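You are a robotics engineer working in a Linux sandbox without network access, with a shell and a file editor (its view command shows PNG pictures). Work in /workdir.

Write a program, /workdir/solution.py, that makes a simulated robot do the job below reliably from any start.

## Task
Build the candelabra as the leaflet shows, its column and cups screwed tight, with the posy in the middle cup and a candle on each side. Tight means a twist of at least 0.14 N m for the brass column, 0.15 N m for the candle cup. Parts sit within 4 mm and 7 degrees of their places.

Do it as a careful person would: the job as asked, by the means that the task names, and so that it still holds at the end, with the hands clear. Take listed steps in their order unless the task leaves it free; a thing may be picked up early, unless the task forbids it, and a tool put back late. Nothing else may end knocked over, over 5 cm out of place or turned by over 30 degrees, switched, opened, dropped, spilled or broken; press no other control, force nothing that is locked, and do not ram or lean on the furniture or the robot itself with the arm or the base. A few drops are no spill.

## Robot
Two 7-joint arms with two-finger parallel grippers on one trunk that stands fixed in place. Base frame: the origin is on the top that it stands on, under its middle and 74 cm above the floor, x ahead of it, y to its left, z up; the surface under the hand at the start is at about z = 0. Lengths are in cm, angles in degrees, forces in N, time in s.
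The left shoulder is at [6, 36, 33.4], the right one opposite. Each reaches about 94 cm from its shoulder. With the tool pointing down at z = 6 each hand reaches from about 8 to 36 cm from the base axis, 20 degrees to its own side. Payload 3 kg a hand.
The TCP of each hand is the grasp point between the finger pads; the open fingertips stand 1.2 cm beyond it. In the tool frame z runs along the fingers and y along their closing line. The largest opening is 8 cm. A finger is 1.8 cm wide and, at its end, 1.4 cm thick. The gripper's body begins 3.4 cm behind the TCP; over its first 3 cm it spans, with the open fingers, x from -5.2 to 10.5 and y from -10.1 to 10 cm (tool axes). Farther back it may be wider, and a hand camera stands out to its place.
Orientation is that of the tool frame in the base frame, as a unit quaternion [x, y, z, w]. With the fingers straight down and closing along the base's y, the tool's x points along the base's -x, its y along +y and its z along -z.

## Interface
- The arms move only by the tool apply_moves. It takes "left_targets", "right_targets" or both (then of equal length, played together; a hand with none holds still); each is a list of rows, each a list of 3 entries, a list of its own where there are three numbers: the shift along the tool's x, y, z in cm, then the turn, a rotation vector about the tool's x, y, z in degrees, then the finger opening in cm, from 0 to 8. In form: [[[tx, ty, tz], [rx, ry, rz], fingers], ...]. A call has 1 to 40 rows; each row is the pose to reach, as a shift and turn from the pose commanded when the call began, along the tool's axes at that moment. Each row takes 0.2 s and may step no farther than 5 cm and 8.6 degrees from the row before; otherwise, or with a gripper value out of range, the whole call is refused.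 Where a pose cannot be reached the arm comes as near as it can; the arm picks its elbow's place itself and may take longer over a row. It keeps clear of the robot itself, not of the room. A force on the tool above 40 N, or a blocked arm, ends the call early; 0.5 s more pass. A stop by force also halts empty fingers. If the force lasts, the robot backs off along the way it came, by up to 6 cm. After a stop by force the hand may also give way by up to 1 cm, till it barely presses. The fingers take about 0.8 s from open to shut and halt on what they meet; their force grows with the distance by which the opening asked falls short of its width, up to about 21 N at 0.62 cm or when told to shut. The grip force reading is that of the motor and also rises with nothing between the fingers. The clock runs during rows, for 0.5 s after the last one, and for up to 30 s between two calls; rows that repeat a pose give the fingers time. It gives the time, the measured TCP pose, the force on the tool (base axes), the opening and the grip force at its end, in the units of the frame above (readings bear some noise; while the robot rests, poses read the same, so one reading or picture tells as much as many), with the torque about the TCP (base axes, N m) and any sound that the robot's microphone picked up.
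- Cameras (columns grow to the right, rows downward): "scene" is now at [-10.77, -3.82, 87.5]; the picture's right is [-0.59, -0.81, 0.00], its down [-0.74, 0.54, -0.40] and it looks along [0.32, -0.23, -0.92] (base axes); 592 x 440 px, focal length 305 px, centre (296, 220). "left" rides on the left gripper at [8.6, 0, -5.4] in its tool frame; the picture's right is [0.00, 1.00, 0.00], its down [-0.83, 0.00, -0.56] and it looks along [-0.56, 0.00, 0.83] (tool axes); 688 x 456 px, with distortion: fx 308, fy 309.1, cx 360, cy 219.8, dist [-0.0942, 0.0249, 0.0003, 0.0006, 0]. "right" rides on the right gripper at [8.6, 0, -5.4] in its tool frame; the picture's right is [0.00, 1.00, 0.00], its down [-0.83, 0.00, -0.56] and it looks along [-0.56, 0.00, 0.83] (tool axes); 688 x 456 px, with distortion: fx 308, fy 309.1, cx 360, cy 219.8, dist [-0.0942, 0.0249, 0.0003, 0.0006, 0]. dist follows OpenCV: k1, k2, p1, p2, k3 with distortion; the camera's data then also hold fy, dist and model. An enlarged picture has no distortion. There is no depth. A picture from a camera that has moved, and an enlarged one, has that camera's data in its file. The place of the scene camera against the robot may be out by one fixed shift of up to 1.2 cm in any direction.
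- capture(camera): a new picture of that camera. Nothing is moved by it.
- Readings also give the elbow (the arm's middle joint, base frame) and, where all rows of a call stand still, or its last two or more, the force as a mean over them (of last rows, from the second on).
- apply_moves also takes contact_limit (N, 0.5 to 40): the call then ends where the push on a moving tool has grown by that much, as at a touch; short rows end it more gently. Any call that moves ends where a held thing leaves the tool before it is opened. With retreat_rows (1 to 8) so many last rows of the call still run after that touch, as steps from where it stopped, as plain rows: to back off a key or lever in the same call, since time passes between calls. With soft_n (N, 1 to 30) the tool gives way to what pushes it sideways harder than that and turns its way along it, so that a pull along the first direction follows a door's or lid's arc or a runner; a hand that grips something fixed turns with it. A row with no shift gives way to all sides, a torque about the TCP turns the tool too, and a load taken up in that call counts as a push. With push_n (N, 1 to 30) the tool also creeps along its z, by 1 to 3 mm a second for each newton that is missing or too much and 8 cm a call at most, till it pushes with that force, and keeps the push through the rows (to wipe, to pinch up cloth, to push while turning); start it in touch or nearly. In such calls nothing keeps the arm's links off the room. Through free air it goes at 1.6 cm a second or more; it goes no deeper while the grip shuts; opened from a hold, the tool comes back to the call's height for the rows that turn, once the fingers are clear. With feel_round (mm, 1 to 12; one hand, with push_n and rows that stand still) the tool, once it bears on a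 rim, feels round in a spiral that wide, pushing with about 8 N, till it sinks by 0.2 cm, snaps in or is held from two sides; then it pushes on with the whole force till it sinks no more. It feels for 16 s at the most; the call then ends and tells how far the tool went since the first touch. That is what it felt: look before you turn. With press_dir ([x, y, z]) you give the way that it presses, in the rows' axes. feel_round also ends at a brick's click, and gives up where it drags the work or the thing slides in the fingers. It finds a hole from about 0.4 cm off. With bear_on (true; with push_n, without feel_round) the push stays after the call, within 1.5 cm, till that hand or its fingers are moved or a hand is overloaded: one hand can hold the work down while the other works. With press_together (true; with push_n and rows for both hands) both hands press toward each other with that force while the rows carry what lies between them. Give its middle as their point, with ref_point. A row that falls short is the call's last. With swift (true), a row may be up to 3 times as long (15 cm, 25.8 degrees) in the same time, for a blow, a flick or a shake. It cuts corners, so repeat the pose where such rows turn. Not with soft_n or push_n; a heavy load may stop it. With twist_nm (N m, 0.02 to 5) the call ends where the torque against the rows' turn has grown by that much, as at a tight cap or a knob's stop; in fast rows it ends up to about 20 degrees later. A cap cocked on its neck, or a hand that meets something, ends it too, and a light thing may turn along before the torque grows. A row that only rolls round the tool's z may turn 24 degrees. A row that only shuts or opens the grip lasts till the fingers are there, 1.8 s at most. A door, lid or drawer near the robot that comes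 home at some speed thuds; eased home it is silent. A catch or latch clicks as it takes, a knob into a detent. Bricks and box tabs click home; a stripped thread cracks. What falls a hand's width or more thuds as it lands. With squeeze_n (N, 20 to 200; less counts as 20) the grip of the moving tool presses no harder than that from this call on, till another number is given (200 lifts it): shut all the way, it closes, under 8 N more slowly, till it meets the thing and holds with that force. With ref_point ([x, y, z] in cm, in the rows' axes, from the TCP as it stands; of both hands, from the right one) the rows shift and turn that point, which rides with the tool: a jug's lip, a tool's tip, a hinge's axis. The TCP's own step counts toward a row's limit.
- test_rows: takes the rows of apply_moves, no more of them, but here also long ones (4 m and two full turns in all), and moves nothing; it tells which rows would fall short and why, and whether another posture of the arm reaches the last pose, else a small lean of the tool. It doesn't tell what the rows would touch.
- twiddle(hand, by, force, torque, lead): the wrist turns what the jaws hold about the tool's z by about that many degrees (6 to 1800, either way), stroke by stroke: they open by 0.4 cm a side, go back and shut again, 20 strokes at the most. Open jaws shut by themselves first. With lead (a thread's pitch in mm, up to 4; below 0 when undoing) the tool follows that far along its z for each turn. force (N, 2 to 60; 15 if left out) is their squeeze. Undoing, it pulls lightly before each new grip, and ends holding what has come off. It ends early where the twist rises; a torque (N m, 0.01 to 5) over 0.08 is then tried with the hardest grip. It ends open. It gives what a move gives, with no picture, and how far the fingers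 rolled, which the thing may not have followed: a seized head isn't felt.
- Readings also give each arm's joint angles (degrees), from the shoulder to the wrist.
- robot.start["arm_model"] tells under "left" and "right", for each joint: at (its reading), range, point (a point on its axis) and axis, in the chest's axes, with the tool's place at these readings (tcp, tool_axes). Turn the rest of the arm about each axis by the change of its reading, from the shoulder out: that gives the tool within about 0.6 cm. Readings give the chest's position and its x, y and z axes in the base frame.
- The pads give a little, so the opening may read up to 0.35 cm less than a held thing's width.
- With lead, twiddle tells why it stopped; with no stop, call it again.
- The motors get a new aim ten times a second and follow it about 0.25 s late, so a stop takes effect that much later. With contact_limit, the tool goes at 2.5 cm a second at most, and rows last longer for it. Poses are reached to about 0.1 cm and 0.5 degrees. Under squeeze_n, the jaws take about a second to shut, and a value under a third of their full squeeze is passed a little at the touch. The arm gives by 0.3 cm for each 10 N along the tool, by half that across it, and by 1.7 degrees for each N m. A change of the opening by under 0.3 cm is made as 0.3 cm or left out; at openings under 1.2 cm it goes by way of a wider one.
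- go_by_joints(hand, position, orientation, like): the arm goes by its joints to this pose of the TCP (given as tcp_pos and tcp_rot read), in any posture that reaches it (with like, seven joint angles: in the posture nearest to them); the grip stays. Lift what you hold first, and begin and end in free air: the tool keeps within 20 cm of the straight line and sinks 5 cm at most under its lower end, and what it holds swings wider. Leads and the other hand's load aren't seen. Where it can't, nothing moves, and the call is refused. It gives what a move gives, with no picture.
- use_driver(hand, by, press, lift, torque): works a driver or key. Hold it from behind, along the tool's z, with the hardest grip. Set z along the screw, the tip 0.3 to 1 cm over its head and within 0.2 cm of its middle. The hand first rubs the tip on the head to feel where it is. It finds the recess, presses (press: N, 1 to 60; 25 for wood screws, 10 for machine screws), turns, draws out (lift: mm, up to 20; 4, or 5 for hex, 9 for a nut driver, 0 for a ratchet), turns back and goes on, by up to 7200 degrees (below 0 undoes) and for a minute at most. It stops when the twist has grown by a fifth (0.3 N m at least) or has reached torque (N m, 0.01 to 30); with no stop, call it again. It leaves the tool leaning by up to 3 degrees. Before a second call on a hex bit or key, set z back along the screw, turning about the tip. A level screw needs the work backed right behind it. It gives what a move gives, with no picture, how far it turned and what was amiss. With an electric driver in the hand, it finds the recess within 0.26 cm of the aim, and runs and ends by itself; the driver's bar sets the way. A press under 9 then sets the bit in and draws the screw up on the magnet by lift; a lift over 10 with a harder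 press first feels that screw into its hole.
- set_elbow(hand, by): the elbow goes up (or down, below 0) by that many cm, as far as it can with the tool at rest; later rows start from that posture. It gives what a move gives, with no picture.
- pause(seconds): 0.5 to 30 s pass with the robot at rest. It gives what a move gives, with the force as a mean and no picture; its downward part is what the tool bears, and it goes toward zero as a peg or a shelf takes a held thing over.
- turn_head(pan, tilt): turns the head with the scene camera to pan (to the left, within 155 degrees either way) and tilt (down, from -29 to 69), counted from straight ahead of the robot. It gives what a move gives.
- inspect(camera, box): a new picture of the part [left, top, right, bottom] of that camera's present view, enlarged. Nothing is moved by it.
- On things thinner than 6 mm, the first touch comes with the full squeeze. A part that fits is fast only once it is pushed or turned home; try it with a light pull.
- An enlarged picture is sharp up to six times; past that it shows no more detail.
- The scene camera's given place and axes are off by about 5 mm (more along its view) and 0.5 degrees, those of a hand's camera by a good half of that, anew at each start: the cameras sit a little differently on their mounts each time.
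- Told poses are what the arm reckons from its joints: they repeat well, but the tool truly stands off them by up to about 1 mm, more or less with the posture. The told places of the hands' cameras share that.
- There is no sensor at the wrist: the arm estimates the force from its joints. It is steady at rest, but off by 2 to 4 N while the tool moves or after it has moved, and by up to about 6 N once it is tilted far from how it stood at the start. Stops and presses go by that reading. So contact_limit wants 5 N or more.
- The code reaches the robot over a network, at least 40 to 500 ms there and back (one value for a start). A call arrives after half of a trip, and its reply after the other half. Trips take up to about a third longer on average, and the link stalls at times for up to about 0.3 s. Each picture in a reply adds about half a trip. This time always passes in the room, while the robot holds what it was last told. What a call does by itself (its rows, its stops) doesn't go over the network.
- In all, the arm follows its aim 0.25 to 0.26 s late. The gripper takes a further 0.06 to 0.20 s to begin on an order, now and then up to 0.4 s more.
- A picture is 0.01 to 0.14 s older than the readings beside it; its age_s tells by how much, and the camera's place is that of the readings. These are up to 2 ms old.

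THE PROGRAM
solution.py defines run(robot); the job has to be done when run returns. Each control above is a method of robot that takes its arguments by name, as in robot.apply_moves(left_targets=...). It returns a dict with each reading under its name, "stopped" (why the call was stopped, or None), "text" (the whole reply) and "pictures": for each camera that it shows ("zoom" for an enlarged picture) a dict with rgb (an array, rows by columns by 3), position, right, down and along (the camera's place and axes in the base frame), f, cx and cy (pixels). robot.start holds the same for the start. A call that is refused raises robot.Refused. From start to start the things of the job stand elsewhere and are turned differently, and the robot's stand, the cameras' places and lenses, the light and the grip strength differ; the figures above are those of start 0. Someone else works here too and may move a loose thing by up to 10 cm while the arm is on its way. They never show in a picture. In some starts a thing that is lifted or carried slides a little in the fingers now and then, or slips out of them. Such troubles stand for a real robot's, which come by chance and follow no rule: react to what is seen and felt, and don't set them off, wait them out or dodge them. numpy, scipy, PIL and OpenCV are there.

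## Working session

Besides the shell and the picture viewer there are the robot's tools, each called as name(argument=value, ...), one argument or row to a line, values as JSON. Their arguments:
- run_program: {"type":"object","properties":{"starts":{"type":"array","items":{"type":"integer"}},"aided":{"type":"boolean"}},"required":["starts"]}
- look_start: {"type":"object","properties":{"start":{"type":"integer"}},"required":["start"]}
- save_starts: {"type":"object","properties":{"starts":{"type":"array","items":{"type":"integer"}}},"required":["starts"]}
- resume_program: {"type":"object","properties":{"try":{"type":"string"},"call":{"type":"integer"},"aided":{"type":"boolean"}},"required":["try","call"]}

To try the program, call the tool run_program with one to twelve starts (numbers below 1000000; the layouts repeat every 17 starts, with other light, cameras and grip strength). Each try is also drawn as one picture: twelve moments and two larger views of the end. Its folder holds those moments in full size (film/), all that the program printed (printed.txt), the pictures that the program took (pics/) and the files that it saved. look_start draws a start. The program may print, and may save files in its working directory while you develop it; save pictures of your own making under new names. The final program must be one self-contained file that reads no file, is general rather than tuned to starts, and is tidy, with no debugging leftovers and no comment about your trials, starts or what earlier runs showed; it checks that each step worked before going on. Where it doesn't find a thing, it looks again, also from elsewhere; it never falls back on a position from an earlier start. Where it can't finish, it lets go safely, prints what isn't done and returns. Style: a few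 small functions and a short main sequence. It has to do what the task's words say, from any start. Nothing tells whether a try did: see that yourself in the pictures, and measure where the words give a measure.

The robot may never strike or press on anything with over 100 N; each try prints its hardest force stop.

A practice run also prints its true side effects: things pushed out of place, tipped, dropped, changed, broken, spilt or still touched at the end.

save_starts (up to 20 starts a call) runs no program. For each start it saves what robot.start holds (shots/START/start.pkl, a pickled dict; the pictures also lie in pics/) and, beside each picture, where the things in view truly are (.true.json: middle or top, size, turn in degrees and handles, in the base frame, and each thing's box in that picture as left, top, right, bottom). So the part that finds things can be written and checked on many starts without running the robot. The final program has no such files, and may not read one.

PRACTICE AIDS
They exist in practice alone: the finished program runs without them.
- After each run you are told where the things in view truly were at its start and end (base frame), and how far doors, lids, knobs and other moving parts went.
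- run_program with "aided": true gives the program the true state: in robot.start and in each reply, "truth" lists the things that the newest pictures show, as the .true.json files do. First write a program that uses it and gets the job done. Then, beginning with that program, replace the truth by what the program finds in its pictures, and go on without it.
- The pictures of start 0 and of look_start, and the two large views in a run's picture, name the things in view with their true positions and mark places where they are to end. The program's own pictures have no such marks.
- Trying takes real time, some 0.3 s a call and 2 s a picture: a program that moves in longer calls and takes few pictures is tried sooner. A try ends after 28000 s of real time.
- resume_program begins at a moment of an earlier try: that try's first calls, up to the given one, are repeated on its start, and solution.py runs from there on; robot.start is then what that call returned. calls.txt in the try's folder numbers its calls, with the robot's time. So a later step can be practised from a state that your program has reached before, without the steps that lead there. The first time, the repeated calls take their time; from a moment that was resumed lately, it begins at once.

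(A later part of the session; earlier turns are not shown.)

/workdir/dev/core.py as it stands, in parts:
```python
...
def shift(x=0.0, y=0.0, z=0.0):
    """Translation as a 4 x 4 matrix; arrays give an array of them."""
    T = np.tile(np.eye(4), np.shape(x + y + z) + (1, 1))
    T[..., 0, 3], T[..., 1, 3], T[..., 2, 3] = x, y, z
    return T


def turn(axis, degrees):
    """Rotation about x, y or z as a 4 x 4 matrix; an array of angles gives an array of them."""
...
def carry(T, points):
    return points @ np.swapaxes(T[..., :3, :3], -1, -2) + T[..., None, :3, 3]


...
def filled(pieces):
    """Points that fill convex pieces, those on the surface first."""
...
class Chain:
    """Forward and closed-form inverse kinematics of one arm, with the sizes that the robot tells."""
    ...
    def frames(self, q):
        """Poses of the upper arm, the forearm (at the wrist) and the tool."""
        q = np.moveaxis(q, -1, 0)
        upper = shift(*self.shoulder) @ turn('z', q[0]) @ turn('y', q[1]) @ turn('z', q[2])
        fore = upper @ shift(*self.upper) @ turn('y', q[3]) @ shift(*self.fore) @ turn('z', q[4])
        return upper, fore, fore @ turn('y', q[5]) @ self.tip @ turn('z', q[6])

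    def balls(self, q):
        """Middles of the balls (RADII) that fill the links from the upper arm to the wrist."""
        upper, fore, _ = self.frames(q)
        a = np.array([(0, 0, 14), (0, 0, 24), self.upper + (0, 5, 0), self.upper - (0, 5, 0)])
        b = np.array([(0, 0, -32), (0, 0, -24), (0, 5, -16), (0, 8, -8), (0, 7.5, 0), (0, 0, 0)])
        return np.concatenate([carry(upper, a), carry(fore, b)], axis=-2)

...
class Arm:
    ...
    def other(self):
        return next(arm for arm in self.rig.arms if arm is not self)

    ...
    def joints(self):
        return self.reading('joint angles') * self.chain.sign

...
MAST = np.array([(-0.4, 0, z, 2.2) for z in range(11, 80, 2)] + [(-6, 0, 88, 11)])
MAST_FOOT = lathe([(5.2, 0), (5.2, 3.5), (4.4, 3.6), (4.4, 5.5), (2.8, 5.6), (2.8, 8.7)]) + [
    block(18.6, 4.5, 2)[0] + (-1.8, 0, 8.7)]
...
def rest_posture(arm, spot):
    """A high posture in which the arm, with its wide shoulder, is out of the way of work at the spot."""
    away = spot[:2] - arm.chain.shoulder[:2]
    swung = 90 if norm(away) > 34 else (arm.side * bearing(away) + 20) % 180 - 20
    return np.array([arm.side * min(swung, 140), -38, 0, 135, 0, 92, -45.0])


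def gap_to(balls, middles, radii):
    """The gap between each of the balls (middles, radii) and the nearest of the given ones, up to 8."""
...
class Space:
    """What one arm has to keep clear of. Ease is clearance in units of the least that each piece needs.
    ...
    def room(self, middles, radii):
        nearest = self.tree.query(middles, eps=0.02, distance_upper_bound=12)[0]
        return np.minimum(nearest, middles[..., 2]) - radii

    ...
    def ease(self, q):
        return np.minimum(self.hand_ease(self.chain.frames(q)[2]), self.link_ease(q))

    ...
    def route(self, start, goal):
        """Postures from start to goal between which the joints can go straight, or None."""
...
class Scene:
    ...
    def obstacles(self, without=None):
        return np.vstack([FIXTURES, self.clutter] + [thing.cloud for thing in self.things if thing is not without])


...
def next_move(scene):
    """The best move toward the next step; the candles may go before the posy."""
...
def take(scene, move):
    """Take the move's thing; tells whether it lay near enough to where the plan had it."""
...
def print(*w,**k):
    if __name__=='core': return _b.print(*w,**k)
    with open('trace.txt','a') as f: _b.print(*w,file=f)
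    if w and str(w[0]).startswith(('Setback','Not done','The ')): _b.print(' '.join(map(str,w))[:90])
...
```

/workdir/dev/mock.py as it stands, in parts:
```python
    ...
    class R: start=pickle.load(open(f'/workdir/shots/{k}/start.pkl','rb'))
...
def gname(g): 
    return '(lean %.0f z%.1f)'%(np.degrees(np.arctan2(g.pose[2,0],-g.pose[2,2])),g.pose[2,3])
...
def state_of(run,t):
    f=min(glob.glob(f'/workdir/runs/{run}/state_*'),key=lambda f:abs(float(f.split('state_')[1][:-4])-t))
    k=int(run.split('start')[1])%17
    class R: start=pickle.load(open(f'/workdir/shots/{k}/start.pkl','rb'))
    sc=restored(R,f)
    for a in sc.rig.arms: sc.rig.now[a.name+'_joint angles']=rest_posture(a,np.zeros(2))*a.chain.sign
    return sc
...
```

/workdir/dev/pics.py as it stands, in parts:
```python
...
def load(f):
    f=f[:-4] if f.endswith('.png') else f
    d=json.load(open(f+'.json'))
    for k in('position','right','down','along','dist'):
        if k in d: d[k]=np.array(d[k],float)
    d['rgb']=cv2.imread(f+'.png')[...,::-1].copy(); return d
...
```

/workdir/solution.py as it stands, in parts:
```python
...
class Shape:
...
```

View /tmp/m2.png

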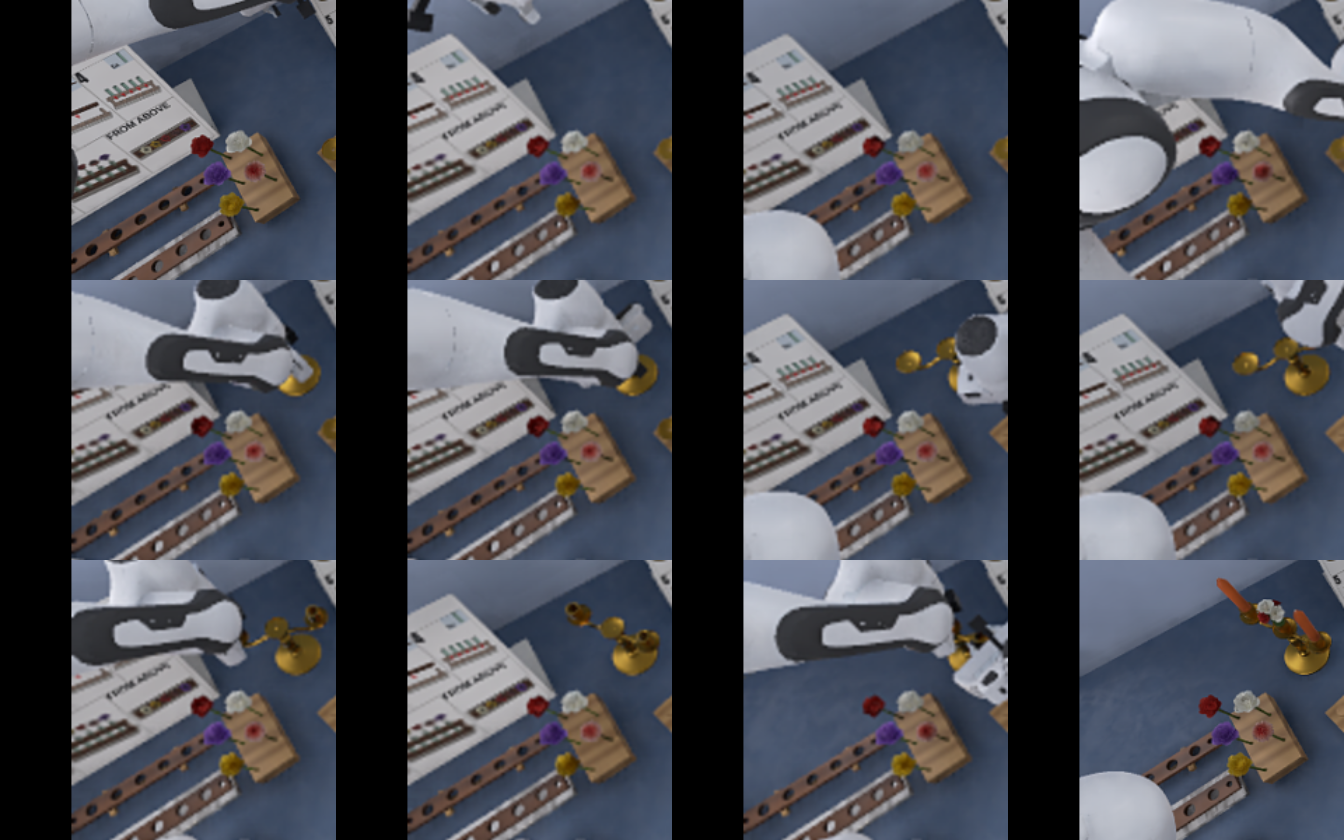

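View /tmp/m.png

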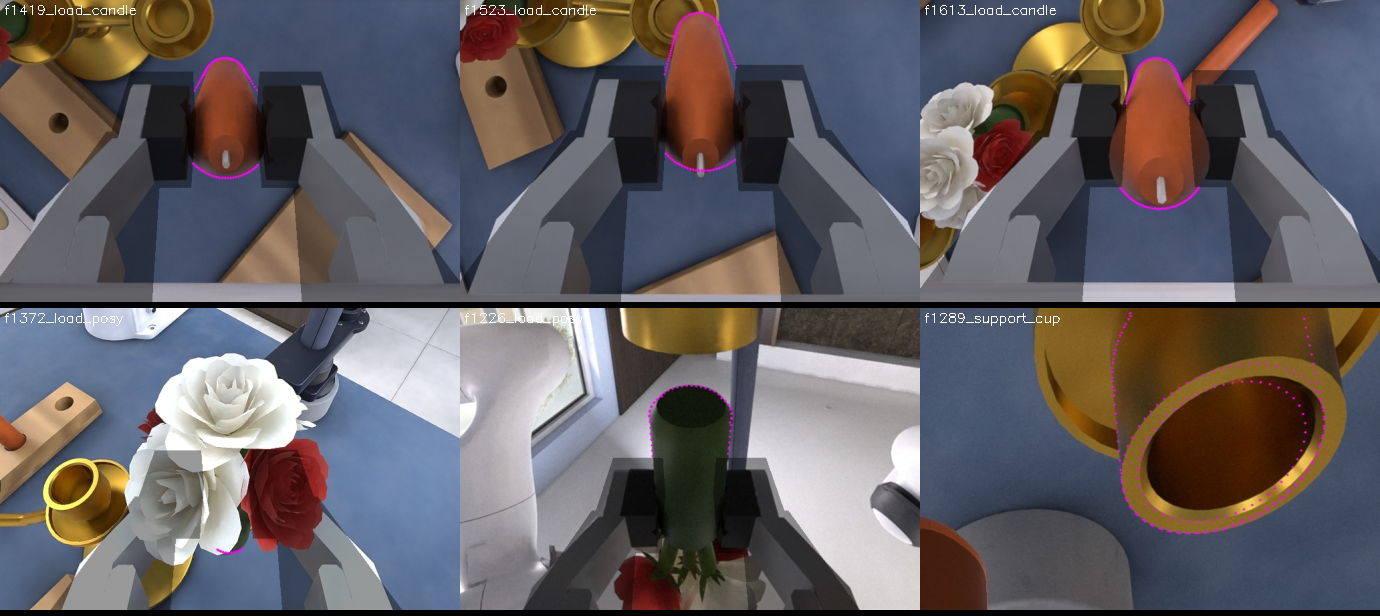

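```bash
cd /workdir && cat > /tmp/a.py <<'EOF'
from mock import *
def parts(arm,q,sc,opening):
    sp=Space(arm,sc.obstacles(),opening)
    T=arm.chain.frames(q)[2]; m=carry(T,sp.balls[:,:3]); r=sp.balls[:,3]
    L=arm.chain.balls(q); R=Chain.RADII
    sh=carry(shift(*arm.chain.shoulder)@turn('z',q[0]),np.array([(0,-6,0),(0,6,0)])); sh=np.c_[sh,[6,6]]
    mf=cKDTree(filled(MAST_FOOT))
    o=lambda g:'%.1f@%d'%(g.min(),g.argmin())
    print('   q',q.round(),'tcp',T[:3,3].round(1),'z',T[:3,2].round(2),'x',T[:3,0].round(2))
    print('   hand: room',o(sp.room(m,r)),'mast',o(gap_to(MAST,m,r)),'mastfoot',o(mf.query(m)[0]-r),'base',o(gap_to(sp.base,m,r)),'other',o(gap_to(sp.robot[len(MAST):],m,r)),'sh',o(gap_to(sh,m,r)),
      '| link: room',o(sp.room(L[4:],R[4:])),'mast',o(gap_to(MAST,L,R)),'base',o(gap_to(sp.base,L[5:],R[5:])),'other',o(gap_to(sp.robot[len(MAST):],L,R)),'sh',o(gap_to(sh,L[4:],R[4:])))
if __name__=='__main__':
  for run,t in (('035_start7',1439),('035_start7',1546),('035_start7',1707),('035_start3',1298),('035_start3',1669),('035_start13',1625)):
    sc=state_of(run,t)
    if t in(1546,1707): sc.misses=[(sc.rig.arms[1],None)]*9
    try: m=next_move(sc)
    except Failed as e: print(run,t,e); continue
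    print(run,t,m.thing.shape.name,m.thing.middle,m.arm.name,gname(m.grip),m.step,m.cost)
    sc.rig.now[m.arm.other.name+'_joint angles']=rest_posture(m.arm.other,m.thing.middle)*m.arm.other.chain.sign
    for k in (0,2): parts(m.arm,m.take.joints[k],sc,m.take.opening)
    for gap in (8,4,m.take.opening):
        sc.rig.now[m.arm.name+'_finger_gap']=gap
        t0=time.time(); r=Space(m.arm,sc.obstacles(),margin=.2).route(m.arm.joints,m.take.joints[2]); print('   gap',gap,'route',r and len(r),'%.1fs'%(time.time()-t0),Space(m.arm,sc.obstacles(),margin=.2).ease(m.take.joints[2:3]))
EOF
./py /tmp/a.py
```

```text
035_start7 1439 posy [  5.88 -13.28   4.7 ] right (lean 62 z4.1) (Shape(name='posy', colour='flower', pieces=[array([[ 0.85,  0.  ,  0.  ],
       [ 0.84,  0.13,  0.  ],
       [ 0.81,  0.26,  0.  ],
       [ 0.76,  0.39,  0.  ],
       [ 0.69,  0.5 ,  0.  ],
       [ 0.6 ,  0.6 ,  0.  ],
       [ 0.5 ,  0.69,  0.  ],
       [ 0.39,  0.76,  0.  ],
       [ 0.26,  0.81,  0.  ],
       [ 0.13,  0.84,  0.  ],
       [ 0.  ,  0.85,  0.  ],
       [-0.13,  0.84,  0.  ],
       [-0.26,  0.81,  0.  ],
       [-0.39,  0.76,  0.  ],
       [-0.5 ,  0.69,  0.  ],
       [-0.6 ,  0.6 ,  0.  ],
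       [-0.69,  0.5 ,  0.  ],
       [-0.76,  0.39,  0.  ],
       [-0.81,  0.26,  0.  ],
       [-0.84,  0.13,  0.  ],
       [-0.85,  0.  ,  0.  ],
       [-0.84, -0.13,  0.  ],
       [-0.81, -0.26,  0.  ],
       [-0.76, -0.39,  0.  ],
       [-0.69, -0.5 ,  0.  ],
       [-0.6 , -0.6 ,  0.  ],
       [-0.5 , -0.69,  0.  ],
       [-0.39, -0.76,  0.  ],
       [-0.26, -0.81,  0.  ],
       [-0.13, -0.84,  0.  ],
       [-0.  , -0.85,  0.  ],
       [ 0.13, -0.84,  0.  ],
       [ 0.26, -0.81,  0.  ],
       [ 0.39, -0.76,  0.  ],
       [ 0.5 , -0.69,  0.  ],
       [ 0.6 , -0.6 ,  0.  ],
       [ 0.69, -0.5 ,  0.  ],
       [ 0.76, -0.39,  0.  ],
       [ 0.81, -0.26,  0.  ],
       [ 0.84, -0.13,  0.  ],
       [ 1.05,  0.  ,  0.25],
       [ 1.04,  0.16,  0.25],
       [ 1.  ,  0.32,  0.25],
       [ 0.94,  0.48,  0.25],
       [ 0.85,  0.62,  0.25],
       [ 0.74,  0.74,  0.25],
       [ 0.62,  0.85,  0.25],
       [ 0.48,  0.94,  0.25],
       [ 0.32,  1.  ,  0.25],
       [ 0.16,  1.04,  0.25],
       [ 0.  ,  1.05,  0.25],
       [-0.16,  1.04,  0.25],
       [-0.32,  1.  ,  0.25],
       [-0.48,  0.94,  0.25],
       [-0.62,  0.85,  0.25],
       [-0.74,  0.74,  0.25],
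       [-0.85,  0.62,  0.25],
       [-0.94,  0.48,  0.25],
       [-1.  ,  0.32,  0.25],
       [-1.04,  0.16,  0.25],
       [-1.05,  0.  ,  0.25],
       [-1.04, -0.16,  0.25],
       [-1.  , -0.32,  0.25],
       [-0.94, -0.48,  0.25],
       [-0.85, -0.62,  0.25],
       [-0.74, -0.74,  0.25],
       [-0.62, -0.85,  0.25],
       [-0.48, -0.94,  0.25],
       [-0.32, -1.  ,  0.25],
       [-0.16, -1.04,  0.25],
       [-0.  , -1.05,  0.25],
       [ 0.16, -1.04,  0.25],
       [ 0.32, -1.  ,  0.25],
       [ 0.48, -0.94,  0.25],
       [ 0.62, -0.85,  0.25],
       [ 0.74, -0.74,  0.25],
       [ 0.85, -0.62,  0.25],
       [ 0.94, -0.48,  0.25],
       [ 1.  , -0.32,  0.25],
       [ 1.04, -0.16,  0.25]]), array([[ 1.05,  0.  ,  0.25],
       [ 1.04,  0.16,  0.25],
       [ 1.  ,  0.32,  0.25],
       [ 0.94,  0.48,  0.25],
       [ 0.85,  0.62,  0.25],
       [ 0.74,  0.74,  0.25],
       [ 0.62,  0.85,  0.25],
       [ 0.48,  0.94,  0.25],
       [ 0.32,  1.  ,  0.25],
       [ 0.16,  1.04,  0.25],
       [ 0.  ,  1.05,  0.25],
       [-0.16,  1.04,  0.25],
       [-0.32,  1.  ,  0.25],
       [-0.48,  0.94,  0.25],
       [-0.62,  0.85,  0.25],
       [-0.74,  0.74,  0.25],
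       [-0.85,  0.62,  0.25],
       [-0.94,  0.48,  0.25],
       [-1.  ,  0.32,  0.25],
       [-1.04,  0.16,  0.25],
       [-1.05,  0.  ,  0.25],
       [-1.04, -0.16,  0.25],
       [-1.  , -0.32,  0.25],
       [-0.94, -0.48,  0.25],
       [-0.85, -0.62,  0.25],
       [-0.74, -0.74,  0.25],
       [-0.62, -0.85,  0.25],
       [-0.48, -0.94,  0.25],
       [-0.32, -1.  ,  0.25],
       [-0.16, -1.04,  0.25],
       [-0.  , -1.05,  0.25],
       [ 0.16, -1.04,  0.25],
       [ 0.32, -1.  ,  0.25],
       [ 0.48, -0.94,  0.25],
       [ 0.62, -0.85,  0.25],
       [ 0.74, -0.74,  0.25],
       [ 0.85, -0.62,  0.25],
       [ 0.94, -0.48,  0.25],
       [ 1.  , -0.32,  0.25],
       [ 1.04, -0.16,  0.25],
       [ 1.05,  0.  ,  5.  ],
       [ 1.04,  0.16,  5.  ],
       [ 1.  ,  0.32,  5.  ],
       [ 0.94,  0.48,  5.  ],
       [ 0.85,  0.62,  5.  ],
       [ 0.74,  0.74,  5.  ],
       [ 0.62,  0.85,  5.  ],
       [ 0.48,  0.94,  5.  ],
       [ 0.32,  1.  ,  5.  ],
       [ 0.16,  1.04,  5.  ],
       [ 0.  ,  1.05,  5.  ],
       [-0.16,  1.04,  5.  ],
       [-0.32,  1.  ,  5.  ],
       [-0.48,  0.94,  5.  ],
       [-0.62,  0.85,  5.  ],
       [-0.74,  0.74,  5.  ],
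       [-0.85,  0.62,  5.  ],
       [-0.94,  0.48,  5.  ],
       [-1.  ,  0.32,  5.  ],
       [-1.04,  0.16,  5.  ],
       [-1.05,  0.  ,  5.  ],
       [-1.04, -0.16,  5.  ],
       [-1.  , -0.32,  5.  ],
       [-0.94, -0.48,  5.  ],
       [-0.85, -0.62,  5.  ],
       [-0.74, -0.74,  5.  ],
       [-0.62, -0.85,  5.  ],
       [-0.48, -0.94,  5.  ],
       [-0.32, -1.  ,  5.  ],
       [-0.16, -1.04,  5.  ],
       [-0.  , -1.05,  5.  ],
       [ 0.16, -1.04,  5.  ],
       [ 0.32, -1.  ,  5.  ],
       [ 0.48, -0.94,  5.  ],
       [ 0.62, -0.85,  5.  ],
       [ 0.74, -0.74,  5.  ],
       [ 0.85, -0.62,  5.  ],
       [ 0.94, -0.48,  5.  ],
       [ 1.  , -0.32,  5.  ],
       [ 1.04, -0.16,  5.  ]])], rings=[], rests=[(78, 0), (0, 0), (0, 0.8)], lying=78, round=True, blooms=[array([[ 1.  ,  0.  ,  5.  ],
       [ 0.99,  0.16,  5.  ],
       [ 0.95,  0.31,  5.  ],
       [ 0.89,  0.45,  5.  ],
       [ 0.81,  0.59,  5.  ],
       [ 0.71,  0.71,  5.  ],
       [ 0.59,  0.81,  5.  ],
       [ 0.45,  0.89,  5.  ],
       [ 0.31,  0.95,  5.  ],
       [ 0.16,  0.99,  5.  ],
       [ 0.  ,  1.  ,  5.  ],
       [-0.16,  0.99,  5.  ],
       [-0.31,  0.95,  5.  ],
       [-0.45,  0.89,  5.  ],
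       [-0.59,  0.81,  5.  ],
       [-0.71,  0.71,  5.  ],
       [-0.81,  0.59,  5.  ],
       [-0.89,  0.45,  5.  ],
       [-0.95,  0.31,  5.  ],
       [-0.99,  0.16,  5.  ],
       [-1.  ,  0.  ,  5.  ],
       [-0.99, -0.16,  5.  ],
       [-0.95, -0.31,  5.  ],
       [-0.89, -0.45,  5.  ],
       [-0.81, -0.59,  5.  ],
       [-0.71, -0.71,  5.  ],
       [-0.59, -0.81,  5.  ],
       [-0.45, -0.89,  5.  ],
       [-0.31, -0.95,  5.  ],
       [-0.16, -0.99,  5.  ],
       [-0.  , -1.  ,  5.  ],
       [ 0.16, -0.99,  5.  ],
       [ 0.31, -0.95,  5.  ],
       [ 0.45, -0.89,  5.  ],
       [ 0.59, -0.81,  5.  ],
       [ 0.71, -0.71,  5.  ],
       [ 0.81, -0.59,  5.  ],
       [ 0.89, -0.45,  5.  ],
       [ 0.95, -0.31,  5.  ],
       [ 0.99, -0.16,  5.  ],
       [ 1.4 ,  0.  ,  6.  ],
       [ 1.38,  0.22,  6.  ],
       [ 1.33,  0.43,  6.  ],
       [ 1.25,  0.64,  6.  ],
       [ 1.13,  0.82,  6.  ],
       [ 0.99,  0.99,  6.  ],
       [ 0.82,  1.13,  6.  ],
       [ 0.64,  1.25,  6.  ],
       [ 0.43,  1.33,  6.  ],
       [ 0.22,  1.38,  6.  ],
       [ 0.  ,  1.4 ,  6.  ],
       [-0.22,  1.38,  6.  ],
       [-0.43,  1.33,  6.  ],
       [-0.64,  1.25,  6.  ],
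       [-0.82,  1.13,  6.  ],
       [-0.99,  0.99,  6.  ],
       [-1.13,  0.82,  6.  ],
       [-1.25,  0.64,  6.  ],
       [-1.33,  0.43,  6.  ],
       [-1.38,  0.22,  6.  ],
       [-1.4 ,  0.  ,  6.  ],
       [-1.38, -0.22,  6.  ],
       [-1.33, -0.43,  6.  ],
       [-1.25, -0.64,  6.  ],
       [-1.13, -0.82,  6.  ],
       [-0.99, -0.99,  6.  ],
       [-0.82, -1.13,  6.  ],
       [-0.64, -1.25,  6.  ],
       [-0.43, -1.33,  6.  ],
       [-0.22, -1.38,  6.  ],
       [-0.  , -1.4 ,  6.  ],
       [ 0.22, -1.38,  6.  ],
       [ 0.43, -1.33,  6.  ],
       [ 0.64, -1.25,  6.  ],
       [ 0.82, -1.13,  6.  ],
       [ 0.99, -0.99,  6.  ],
       [ 1.13, -0.82,  6.  ],
       [ 1.25, -0.64,  6.  ],
       [ 1.33, -0.43,  6.  ],
       [ 1.38, -0.22,  6.  ]]), array([[ 1.4 ,  0.  ,  6.  ],
       [ 1.38,  0.22,  6.  ],
       [ 1.33,  0.43,  6.  ],
       [ 1.25,  0.64,  6.  ],
       [ 1.13,  0.82,  6.  ],
       [ 0.99,  0.99,  6.  ],
       [ 0.82,  1.13,  6.  ],
       [ 0.64,  1.25,  6.  ],
       [ 0.43,  1.33,  6.  ],
       [ 0.22,  1.38,  6.  ],
       [ 0.  ,  1.4 ,  6.  ],
       [-0.22,  1.38,  6.  ],
       [-0.43,  1.33,  6.  ],
       [-0.64,  1.25,  6.  ],
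       [-0.82,  1.13,  6.  ],
       [-0.99,  0.99,  6.  ],
       [-1.13,  0.82,  6.  ],
       [-1.25,  0.64,  6.  ],
       [-1.33,  0.43,  6.  ],
       [-1.38,  0.22,  6.  ],
       [-1.4 ,  0.  ,  6.  ],
       [-1.38, -0.22,  6.  ],
       [-1.33, -0.43,  6.  ],
       [-1.25, -0.64,  6.  ],
       [-1.13, -0.82,  6.  ],
       [-0.99, -0.99,  6.  ],
       [-0.82, -1.13,  6.  ],
       [-0.64, -1.25,  6.  ],
       [-0.43, -1.33,  6.  ],
       [-0.22, -1.38,  6.  ],
       [-0.  , -1.4 ,  6.  ],
       [ 0.22, -1.38,  6.  ],
       [ 0.43, -1.33,  6.  ],
       [ 0.64, -1.25,  6.  ],
       [ 0.82, -1.13,  6.  ],
       [ 0.99, -0.99,  6.  ],
       [ 1.13, -0.82,  6.  ],
       [ 1.25, -0.64,  6.  ],
       [ 1.33, -0.43,  6.  ],
       [ 1.38, -0.22,  6.  ],
       [ 2.3 ,  0.  ,  6.3 ],
       [ 2.27,  0.36,  6.3 ],
       [ 2.19,  0.71,  6.3 ],
       [ 2.05,  1.04,  6.3 ],
       [ 1.86,  1.35,  6.3 ],
       [ 1.63,  1.63,  6.3 ],
       [ 1.35,  1.86,  6.3 ],
       [ 1.04,  2.05,  6.3 ],
       [ 0.71,  2.19,  6.3 ],
       [ 0.36,  2.27,  6.3 ],
       [ 0.  ,  2.3 ,  6.3 ],
       [-0.36,  2.27,  6.3 ],
       [-0.71,  2.19,  6.3 ],
       [-1.04,  2.05,  6.3 ],
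       [-1.35,  1.86,  6.3 ],
       [-1.63,  1.63,  6.3 ],
       [-1.86,  1.35,  6.3 ],
       [-2.05,  1.04,  6.3 ],
       [-2.19,  0.71,  6.3 ],
       [-2.27,  0.36,  6.3 ],
       [-2.3 ,  0.  ,  6.3 ],
       [-2.27, -0.36,  6.3 ],
       [-2.19, -0.71,  6.3 ],
       [-2.05, -1.04,  6.3 ],
       [-1.86, -1.35,  6.3 ],
       [-1.63, -1.63,  6.3 ],
       [-1.35, -1.86,  6.3 ],
       [-1.04, -2.05,  6.3 ],
       [-0.71, -2.19,  6.3 ],
       [-0.36, -2.27,  6.3 ],
       [-0.  , -2.3 ,  6.3 ],
       [ 0.36, -2.27,  6.3 ],
       [ 0.71, -2.19,  6.3 ],
       [ 1.04, -2.05,  6.3 ],
       [ 1.35, -1.86,  6.3 ],
       [ 1.63, -1.63,  6.3 ],
       [ 1.86, -1.35,  6.3 ],
       [ 2.05, -1.04,  6.3 ],
       [ 2.19, -0.71,  6.3 ],
       [ 2.27, -0.36,  6.3 ]]), array([[ 2.3 ,  0.  ,  6.3 ],
       [ 2.27,  0.36,  6.3 ],
       [ 2.19,  0.71,  6.3 ],
       [ 2.05,  1.04,  6.3 ],
       [ 1.86,  1.35,  6.3 ],
       [ 1.63,  1.63,  6.3 ],
       [ 1.35,  1.86,  6.3 ],
       [ 1.04,  2.05,  6.3 ],
       [ 0.71,  2.19,  6.3 ],
       [ 0.36,  2.27,  6.3 ],
       [ 0.  ,  2.3 ,  6.3 ],
       [-0.36,  2.27,  6.3 ],
       [-0.71,  2.19,  6.3 ],
       [-1.04,  2.05,  6.3 ],
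       [-1.35,  1.86,  6.3 ],
       [-1.63,  1.63,  6.3 ],
       [-1.86,  1.35,  6.3 ],
       [-2.05,  1.04,  6.3 ],
       [-2.19,  0.71,  6.3 ],
       [-2.27,  0.36,  6.3 ],
       [-2.3 ,  0.  ,  6.3 ],
       [-2.27, -0.36,  6.3 ],
       [-2.19, -0.71,  6.3 ],
       [-2.05, -1.04,  6.3 ],
       [-1.86, -1.35,  6.3 ],
       [-1.63, -1.63,  6.3 ],
       [-1.35, -1.86,  6.3 ],
       [-1.04, -2.05,  6.3 ],
       [-0.71, -2.19,  6.3 ],
       [-0.36, -2.27,  6.3 ],
       [-0.  , -2.3 ,  6.3 ],
       [ 0.36, -2.27,  6.3 ],
       [ 0.71, -2.19,  6.3 ],
       [ 1.04, -2.05,  6.3 ],
       [ 1.35, -1.86,  6.3 ],
       [ 1.63, -1.63,  6.3 ],
       [ 1.86, -1.35,  6.3 ],
       [ 2.05, -1.04,  6.3 ],
       [ 2.19, -0.71,  6.3 ],
       [ 2.27, -0.36,  6.3 ],
       [ 2.45,  0.  ,  7.6 ],
       [ 2.42,  0.38,  7.6 ],
       [ 2.33,  0.76,  7.6 ],
       [ 2.18,  1.11,  7.6 ],
       [ 1.98,  1.44,  7.6 ],
       [ 1.73,  1.73,  7.6 ],
       [ 1.44,  1.98,  7.6 ],
       [ 1.11,  2.18,  7.6 ],
       [ 0.76,  2.33,  7.6 ],
       [ 0.38,  2.42,  7.6 ],
       [ 0.  ,  2.45,  7.6 ],
       [-0.38,  2.42,  7.6 ],
       [-0.76,  2.33,  7.6 ],
       [-1.11,  2.18,  7.6 ],
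       [-1.44,  1.98,  7.6 ],
       [-1.73,  1.73,  7.6 ],
       [-1.98,  1.44,  7.6 ],
       [-2.18,  1.11,  7.6 ],
       [-2.33,  0.76,  7.6 ],
       [-2.42,  0.38,  7.6 ],
       [-2.45,  0.  ,  7.6 ],
       [-2.42, -0.38,  7.6 ],
       [-2.33, -0.76,  7.6 ],
       [-2.18, -1.11,  7.6 ],
       [-1.98, -1.44,  7.6 ],
       [-1.73, -1.73,  7.6 ],
       [-1.44, -1.98,  7.6 ],
       [-1.11, -2.18,  7.6 ],
       [-0.76, -2.33,  7.6 ],
       [-0.38, -2.42,  7.6 ],
       [-0.  , -2.45,  7.6 ],
       [ 0.38, -2.42,  7.6 ],
       [ 0.76, -2.33,  7.6 ],
       [ 1.11, -2.18,  7.6 ],
       [ 1.44, -1.98,  7.6 ],
       [ 1.73, -1.73,  7.6 ],
       [ 1.98, -1.44,  7.6 ],
       [ 2.18, -1.11,  7.6 ],
       [ 2.33, -0.76,  7.6 ],
       [ 2.42, -0.38,  7.6 ]]), array([[ 2.45,  0.  ,  7.6 ],
       [ 2.42,  0.38,  7.6 ],
       [ 2.33,  0.76,  7.6 ],
       [ 2.18,  1.11,  7.6 ],
       [ 1.98,  1.44,  7.6 ],
       [ 1.73,  1.73,  7.6 ],
       [ 1.44,  1.98,  7.6 ],
       [ 1.11,  2.18,  7.6 ],
       [ 0.76,  2.33,  7.6 ],
       [ 0.38,  2.42,  7.6 ],
       [ 0.  ,  2.45,  7.6 ],
       [-0.38,  2.42,  7.6 ],
       [-0.76,  2.33,  7.6 ],
       [-1.11,  2.18,  7.6 ],
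       [-1.44,  1.98,  7.6 ],
       [-1.73,  1.73,  7.6 ],
       [-1.98,  1.44,  7.6 ],
       [-2.18,  1.11,  7.6 ],
       [-2.33,  0.76,  7.6 ],
       [-2.42,  0.38,  7.6 ],
       [-2.45,  0.  ,  7.6 ],
       [-2.42, -0.38,  7.6 ],
       [-2.33, -0.76,  7.6 ],
       [-2.18, -1.11,  7.6 ],
       [-1.98, -1.44,  7.6 ],
       [-1.73, -1.73,  7.6 ],
       [-1.44, -1.98,  7.6 ],
       [-1.11, -2.18,  7.6 ],
       [-0.76, -2.33,  7.6 ],
       [-0.38, -2.42,  7.6 ],
       [-0.  , -2.45,  7.6 ],
       [ 0.38, -2.42,  7.6 ],
       [ 0.76, -2.33,  7.6 ],
       [ 1.11, -2.18,  7.6 ],
       [ 1.44, -1.98,  7.6 ],
       [ 1.73, -1.73,  7.6 ],
       [ 1.98, -1.44,  7.6 ],
       [ 2.18, -1.11,  7.6 ],
       [ 2.33, -0.76,  7.6 ],
       [ 2.42, -0.38,  7.6 ],
       [ 1.  ,  0.  ,  9.4 ],
       [ 0.99,  0.16,  9.4 ],
       [ 0.95,  0.31,  9.4 ],
       [ 0.89,  0.45,  9.4 ],
       [ 0.81,  0.59,  9.4 ],
       [ 0.71,  0.71,  9.4 ],
       [ 0.59,  0.81,  9.4 ],
       [ 0.45,  0.89,  9.4 ],
       [ 0.31,  0.95,  9.4 ],
       [ 0.16,  0.99,  9.4 ],
       [ 0.  ,  1.  ,  9.4 ],
       [-0.16,  0.99,  9.4 ],
       [-0.31,  0.95,  9.4 ],
       [-0.45,  0.89,  9.4 ],
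       [-0.59,  0.81,  9.4 ],
       [-0.71,  0.71,  9.4 ],
       [-0.81,  0.59,  9.4 ],
       [-0.89,  0.45,  9.4 ],
       [-0.95,  0.31,  9.4 ],
       [-0.99,  0.16,  9.4 ],
       [-1.  ,  0.  ,  9.4 ],
       [-0.99, -0.16,  9.4 ],
       [-0.95, -0.31,  9.4 ],
       [-0.89, -0.45,  9.4 ],
       [-0.81, -0.59,  9.4 ],
       [-0.71, -0.71,  9.4 ],
       [-0.59, -0.81,  9.4 ],
       [-0.45, -0.89,  9.4 ],
       [-0.31, -0.95,  9.4 ],
       [-0.16, -0.99,  9.4 ],
       [-0.  , -1.  ,  9.4 ],
       [ 0.16, -0.99,  9.4 ],
       [ 0.31, -0.95,  9.4 ],
       [ 0.45, -0.89,  9.4 ],
       [ 0.59, -0.81,  9.4 ],
       [ 0.71, -0.71,  9.4 ],
       [ 0.81, -0.59,  9.4 ],
       [ 0.89, -0.45,  9.4 ],
       [ 0.95, -0.31,  9.4 ],
       [ 0.99, -0.16,  9.4 ]])]), 0.0) 7.9053557689427585
   q [134.  20.  -7. 164. -69.  58.   3.] tcp [  5.5 -13.4   4.1] z [ 0.85  0.23 -0.47] x [0.45 0.12 0.88]
   hand: room 0.3@6 mast 3.5@20 mastfoot 0.5@20 base 2.6@28 other 8.0@0 sh 8.0@0 | link: room 16.4@5 mast 8.0@0 base 5.4@2 other 8.0@0 sh 8.0@0
   q [138.  13.  -0. 164. -55.  64.  -3.] tcp [  0.4 -14.7   6.9] z [ 0.85  0.23 -0.47] x [0.45 0.12 0.88]
   hand: room 2.3@18 mast 5.8@20 mastfoot 3.6@20 base 2.9@28 other 8.0@0 sh 8.0@0 | link: room 19.0@4 mast 8.0@0 base 7.0@2 other 8.0@0 sh 8.0@0
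   gap 8 route 4 1.6s [2.43]
   gap 4 route 6 1.8s [2.43]
   gap 3.3 route 7 1.0s [2.43]
035_start7 1546 posy [  5.94 -12.47   4.7 ] left (lean 58 z4.1) None 12.428487410144413
   q [  32.  -53. -137.  114.   11.   63.   45.] tcp [  5.3 -12.7   4.1] z [ 0.79  0.3  -0.53] x [0.5  0.19 0.85]
   hand: room 0.3@6 mast 3.5@20 mastfoot 0.8@20 base 8.0@0 other 2.0@28 sh 8.0@0 | link: room 15.2@5 mast 6.0@6 base 8.0@0 other 8.0@0 sh 8.0@0
   q [  30.  -52. -137.  108.   10.   71.   45.] tcp [  0.6 -14.5   7.3] z [ 0.79  0.3  -0.53] x [0.5  0.19 0.85]
   hand: room 2.2@14 mast 6.2@20 mastfoot 4.0@20 base 8.0@0 other 2.0@28 sh 8.0@0 | link: room 18.4@5 mast 8.0@0 base 8.0@0 other 8.0@0 sh 8.0@0
   gap 8 route None 3.0s [1.65]
   gap 4 route None 3.2s [1.65]
   gap 2.8 route None 3.1s [1.65]
035_start7 1707 posy [  5.92 -12.34   4.7 ] left (lean 58 z4.1) None 12.377510978044528
   q [  32.  -54. -136.  114.   11.   64.   45.] tcp [  5.3 -12.6   4.1] z [ 0.79  0.31 -0.52] x [0.49 0.19 0.85]
   hand: room 0.3@6 mast 3.4@20 mastfoot 0.8@20 base 8.0@0 other 2.1@33 sh 8.0@0 | link: room 15.0@5 mast 6.2@6 base 8.0@0 other 8.0@0 sh 8.0@0
   q [  30.  -52. -136.  107.   10.   72.   45.] tcp [  0.6 -14.4   7.2] z [ 0.79  0.31 -0.52] x [0.49 0.19 0.85]
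   hand: room 2.3@14 mast 6.3@20 mastfoot 4.0@20 base 8.0@0 other 2.0@28 sh 8.0@0 | link: room 18.1@5 mast 8.0@0 base 8.0@0 other 8.0@0 sh 8.0@0
   gap 8 route None 3.0s [1.69]
   gap 4 route None 3.1s [1.69]
   gap 2.8 route None 2.9s [1.69]
035_start3 1298 posy [  3.5  -19.85   1.94] right (lean -55 z4.1) None 12.653205046421562
   q [ 25.  31.  62. 167. -63.  56. -29.] tcp [  4.3 -19.6   2.4] z [ 0.35 -0.46 -0.82] x [0.94 0.13 0.33]
   hand: room 0.1@13 mast 2.2@43 mastfoot 1.9@29 base 1.2@28 other 8.0@0 sh 8.0@0 | link: room 18.7@5 mast 6.3@9 base 4.2@2 other 8.0@0 sh 0.7@3
   q [ 12.  25.  85. 167. -46.  60. -38.] tcp [  2.2 -16.9   7.3] z [ 0.35 -0.46 -0.82] x [0.94 0.13 0.33]
   hand: room 1.4@29 mast 1.1@43 mastfoot 1.4@29 base 5.1@28 other 8.0@0 sh 8.0@0 | link: room 23.9@5 mast 4.0@9 base 6.5@2 other 8.0@0 sh 2.9@3
   gap 8 route None 3.7s [0.95]
   gap 4 route None 3.7s [0.95]
   gap 2.8 route None 3.8s [0.95]
035_start3 1669 posy [  3.43 -19.8    1.94] right (lean -54 z4.1) None 12.566860064572984
   q [ 28.  28.  60. 168. -61.  52. -29.] tcp [  4.1 -19.6   2.4] z [ 0.35 -0.44 -0.82] x [0.93 0.12 0.34]
   hand: room 0.1@13 mast 2.5@43 mastfoot 2.0@29 base 1.2@28 other 8.0@0 sh 8.0@0 | link: room 18.7@5 mast 6.6@9 base 4.1@2 other 8.0@0 sh 0.7@3
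   q [ 11.  20.  88. 168. -41.  56. -40.] tcp [  2.  -17.    7.3] z [ 0.35 -0.44 -0.82] x [0.93 0.12 0.34]
   hand: room 1.5@29 mast 1.5@43 mastfoot 1.5@29 base 5.1@28 other 8.0@0 sh 8.0@0 | link: room 24.0@5 mast 4.6@9 base 6.6@2 other 8.0@0 sh 3.1@3
   gap 8 route None 3.5s [1.28]
   gap 4 route None 3.7s [1.28]
   gap 2.8 route None 3.6s [1.28]
035_start13 1625 candle [11.89  3.44  1.  ] right (lean -120 z7.3) None 15.77597300726445
   q [  85.   26.   -6.  137.   28.   46. -173.] tcp [10.6  3.2  1.6] z [-0.37 -0.33 -0.87] x [ 0.59  0.64 -0.49]
   hand: room 0.2@19 mast 6.8@37 mastfoot 0.6@37 base 8.0@0 other 8.0@0 sh 8.0@0 | link: room 2.8@5 mast 2.6@6 base 8.0@0 other 8.0@0 sh 8.0@0
   q [  85.   21.   -9.  134.   24.   54. -170.] tcp [12.8  5.2  6.9] z [-0.37 -0.33 -0.87] x [ 0.59  0.64 -0.49]
   hand: room 1.5@33 mast 8.0@0 mastfoot 4.3@37 base 8.0@0 other 8.0@0 sh 8.0@0 | link: room 3.9@5 mast 4.1@6 base 8.0@0 other 8.0@0 sh 8.0@0
   gap 8 route 3 0.1s [1.88]
   gap 4 route 4 0.1s [1.88]
   gap 5.107692307692307 route 3 0.1s [1.88]
```

```bash
cd /workdir && cat >> dev/hooks.py <<'EOF'
Shape.__repr__=lambda s:s.name
EOF
./build; ls dev; grep -l "probe" dev/*.py /tmp/*.py runs/*/solution.py 2>/dev/null | head; ./py - <<'EOF'
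import pickle
d=pickle.load(open('/workdir/dev/probe.pkl','rb'))
print(type(d),len(d)); e=d[0] if isinstance(d,list) else list(d.items())[0]
print(str(e)[:600])
EOF
ls runs | tr '\n' ' '; ls runs/035_start3 | grep -v "jpg\|state_\|survey_"
```

```text
__pycache__
ba.py
base.py
core.py
dtest.py
ex.py
fit0.py
he_left_0.npy
he_right_0.npy
hooks.py
kin.py
lg
log
mk.sh
mock.py
mont.py
pics.py
probe.pkl
prof.py
res
scene0.pkl
scene1.pkl
scene10.pkl
scene11.pkl
scene12.pkl
scene13.pkl
scene14.pkl
scene15.pkl
scene16.pkl
scene2.pkl
scene3.pkl
scene4.pkl
scene5.pkl
scene6.pkl
scene7.pkl
scene8.pkl
scene9.pkl
sub.py
sv.py
sv7b.pkl
svs.py
w1.py
why.py
runs/021_start13/solution.py
runs/022_start13/solution.py
<class 'list'> 63
(False, array([[[ 6.17070752e-01,  7.86907673e-01,  9.63683963e-17,
          1.73258608e+01],
        [ 7.86907673e-01, -6.17070752e-01, -7.55693722e-17,
          1.03928745e+01],
        [ 0.00000000e+00,  1.22464680e-16, -1.00000000e+00,
          8.00000000e+00],
        [ 0.00000000e+00,  0.00000000e+00,  0.00000000e+00,
          1.00000000e+00]],

       [[ 6.17070752e-01,  7.86907673e-01,  9.63683963e-17,
          1.71236133e+01],
        [ 7.86907673e-01, -6.17070752e-01, -7.55693722e-17,
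          1.08501446e+01],
        [ 0.00000000e+00,  1.22464680e-16, -1.00000000e+00,
        
002_start2 003_start2 004_start6 005_start13 006_start6 007_start13 008_start13 009_start13 010_start13 011_start13 012_start13 013_start13 014_start13 015_start13 016_start13 017_start13 018_start13 019_start13 020_start13 021_start13 022_start13 023_start13 024_start13 025_start13 025_start4 026_start17 026_start18 026_start19 026_start20 026_start22 026_start23 026_start24 026_start25 027_start26 027_start27 027_start28 027_start29 027_start31 027_start32 027_start33 028_start13 028_start17 028_start18 028_start22 028_start24 028_start4 029_start17 030_start3 030_start7 030_start9 031_start12 031_start2 031_start7 032_start12 033_start12 034_start12 034_start13 034_start7 035_start0 035_start12 035_start13 035_start3 035_start7 035_start9 calls.txt
film
film.png
pics
printed.txt
solution.py
trace.txt
```

```bash
cd /workdir && tail -45 runs/022_start13/solution.py | cut -c1-220; ./py - <<'EOF'
import pickle
d=pickle.load(open('/workdir/dev/probe.pkl','rb'))
for e in d[:2]+d[-1:]: print([getattr(x,'shape',None) or str(x)[:420] for x in e])
EOF
```

```text
import sys; sys.path.insert(0,'/workdir/dev')
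from w1 import *
def run(robot):
    rig=Rig(robot); L,a=rig.arms
    g=lambda *r:np.array(np.meshgrid(*r)).reshape(3,-1).T
    O=np.vstack([room13(),g(np.arange(-10,60.,2),np.arange(-70,70.,2),[15.])])
    Space(L,O).go(np.array([90,-20,0,120,0,60,0.]))
    rnd=np.random.default_rng(1); log=[]
    for n in range(150):
        own=n>=90
        c=np.array([6,-36,0.]) if own else np.array([6,36,0.])
        az=rnd.uniform(-110,130) if own else rnd.uniform(-125,-10)
        d=np.array([np.cos(np.radians(az)),np.sin(np.radians(az)),0]); z=rnd.choice([1.5,1.5,1.5,8,16])
        R=tool_down(rnd.uniform(0,360),rnd.uniform(-35,50) if rnd.random()<.6 or own else 0)
        poses=np.array([shift(*(c+d*r+UP*z))@R for r in np.arange(28,8,-.5)][:37])
        hb=hand_balls(4.5); gp=gap_to(base_balls(a if own else L),carry(poses,hb[:,:3]),hb[:,3]).min(1)
        k=np.argmax(gp<2.0) if (gp<2).any() else len(gp)-1
        i,Q=a.chain.solve(poses[k][None]); sp=Space(a,O)
        if not len(Q): continue
        cost=sp.strain(Q)+.004*abs(Q-a.joints).sum(1)+3/np.clip(Space(a,O+100).link_ease(Q),.05,5); q=Q[cost.argmin()][None]
        for T in list(poses[k::-4])+[shift(z=h)@poses[0] for h in np.arange(0,27-z,3)]: q,m=a.chain.follow(q,T[None])
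        if m[0]>.1 or sp.ease(q)[0]<1: continue
        try: sp.go(q[0])
        except Failed as e: print(e); continue
        a.opening=4.5
        r=rig.call('test_rows',**a.rows([between(a.aim,p) for p in poses])); a.opening=8.
        log.append((own,poses,r['text'],a.joints,a.aim,L.joints))
    pickle.dump(log,open('probe.pkl','wb')); print(len(log))
['False', (37, 4, 4), "right hand would fall short: row 19, 20, 21, 22, 23, 24, 25, 26, 27, 28, 29, 30, 31, 32, 33, 34, 35, 36, 37 (row 19: the arm would meet the robot's body; short by 0.5 cm and 0.0 degrees; no clear posture reaches the last pose from here)", (7,), (4, 4), (7,)]
['False', (37, 4, 4), "right hand would fall short: row 17, 18, 19, 20, 21, 22, 23, 24, 25, 26, 27, 28, 29, 30, 31, 32, 33, 34, 35, 36, 37 (row 17: the arm would meet the robot's body; short by 0.4 cm and 0.0 degrees; no clear posture reaches the last pose from here)", (7,), (4, 4), (7,)]
['True', (37, 4, 4), "right hand would fall short: row 20, 21, 22, 23, 24, 25, 26, 27, 28, 29, 30, 31, 32, 33, 34, 35, 36, 37 (row 20: the arm would meet the robot's body; short by 0.4 cm and 0.0 degrees; no clear posture reaches the last pose from here)", (7,), (4, 4), (7,)]
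```

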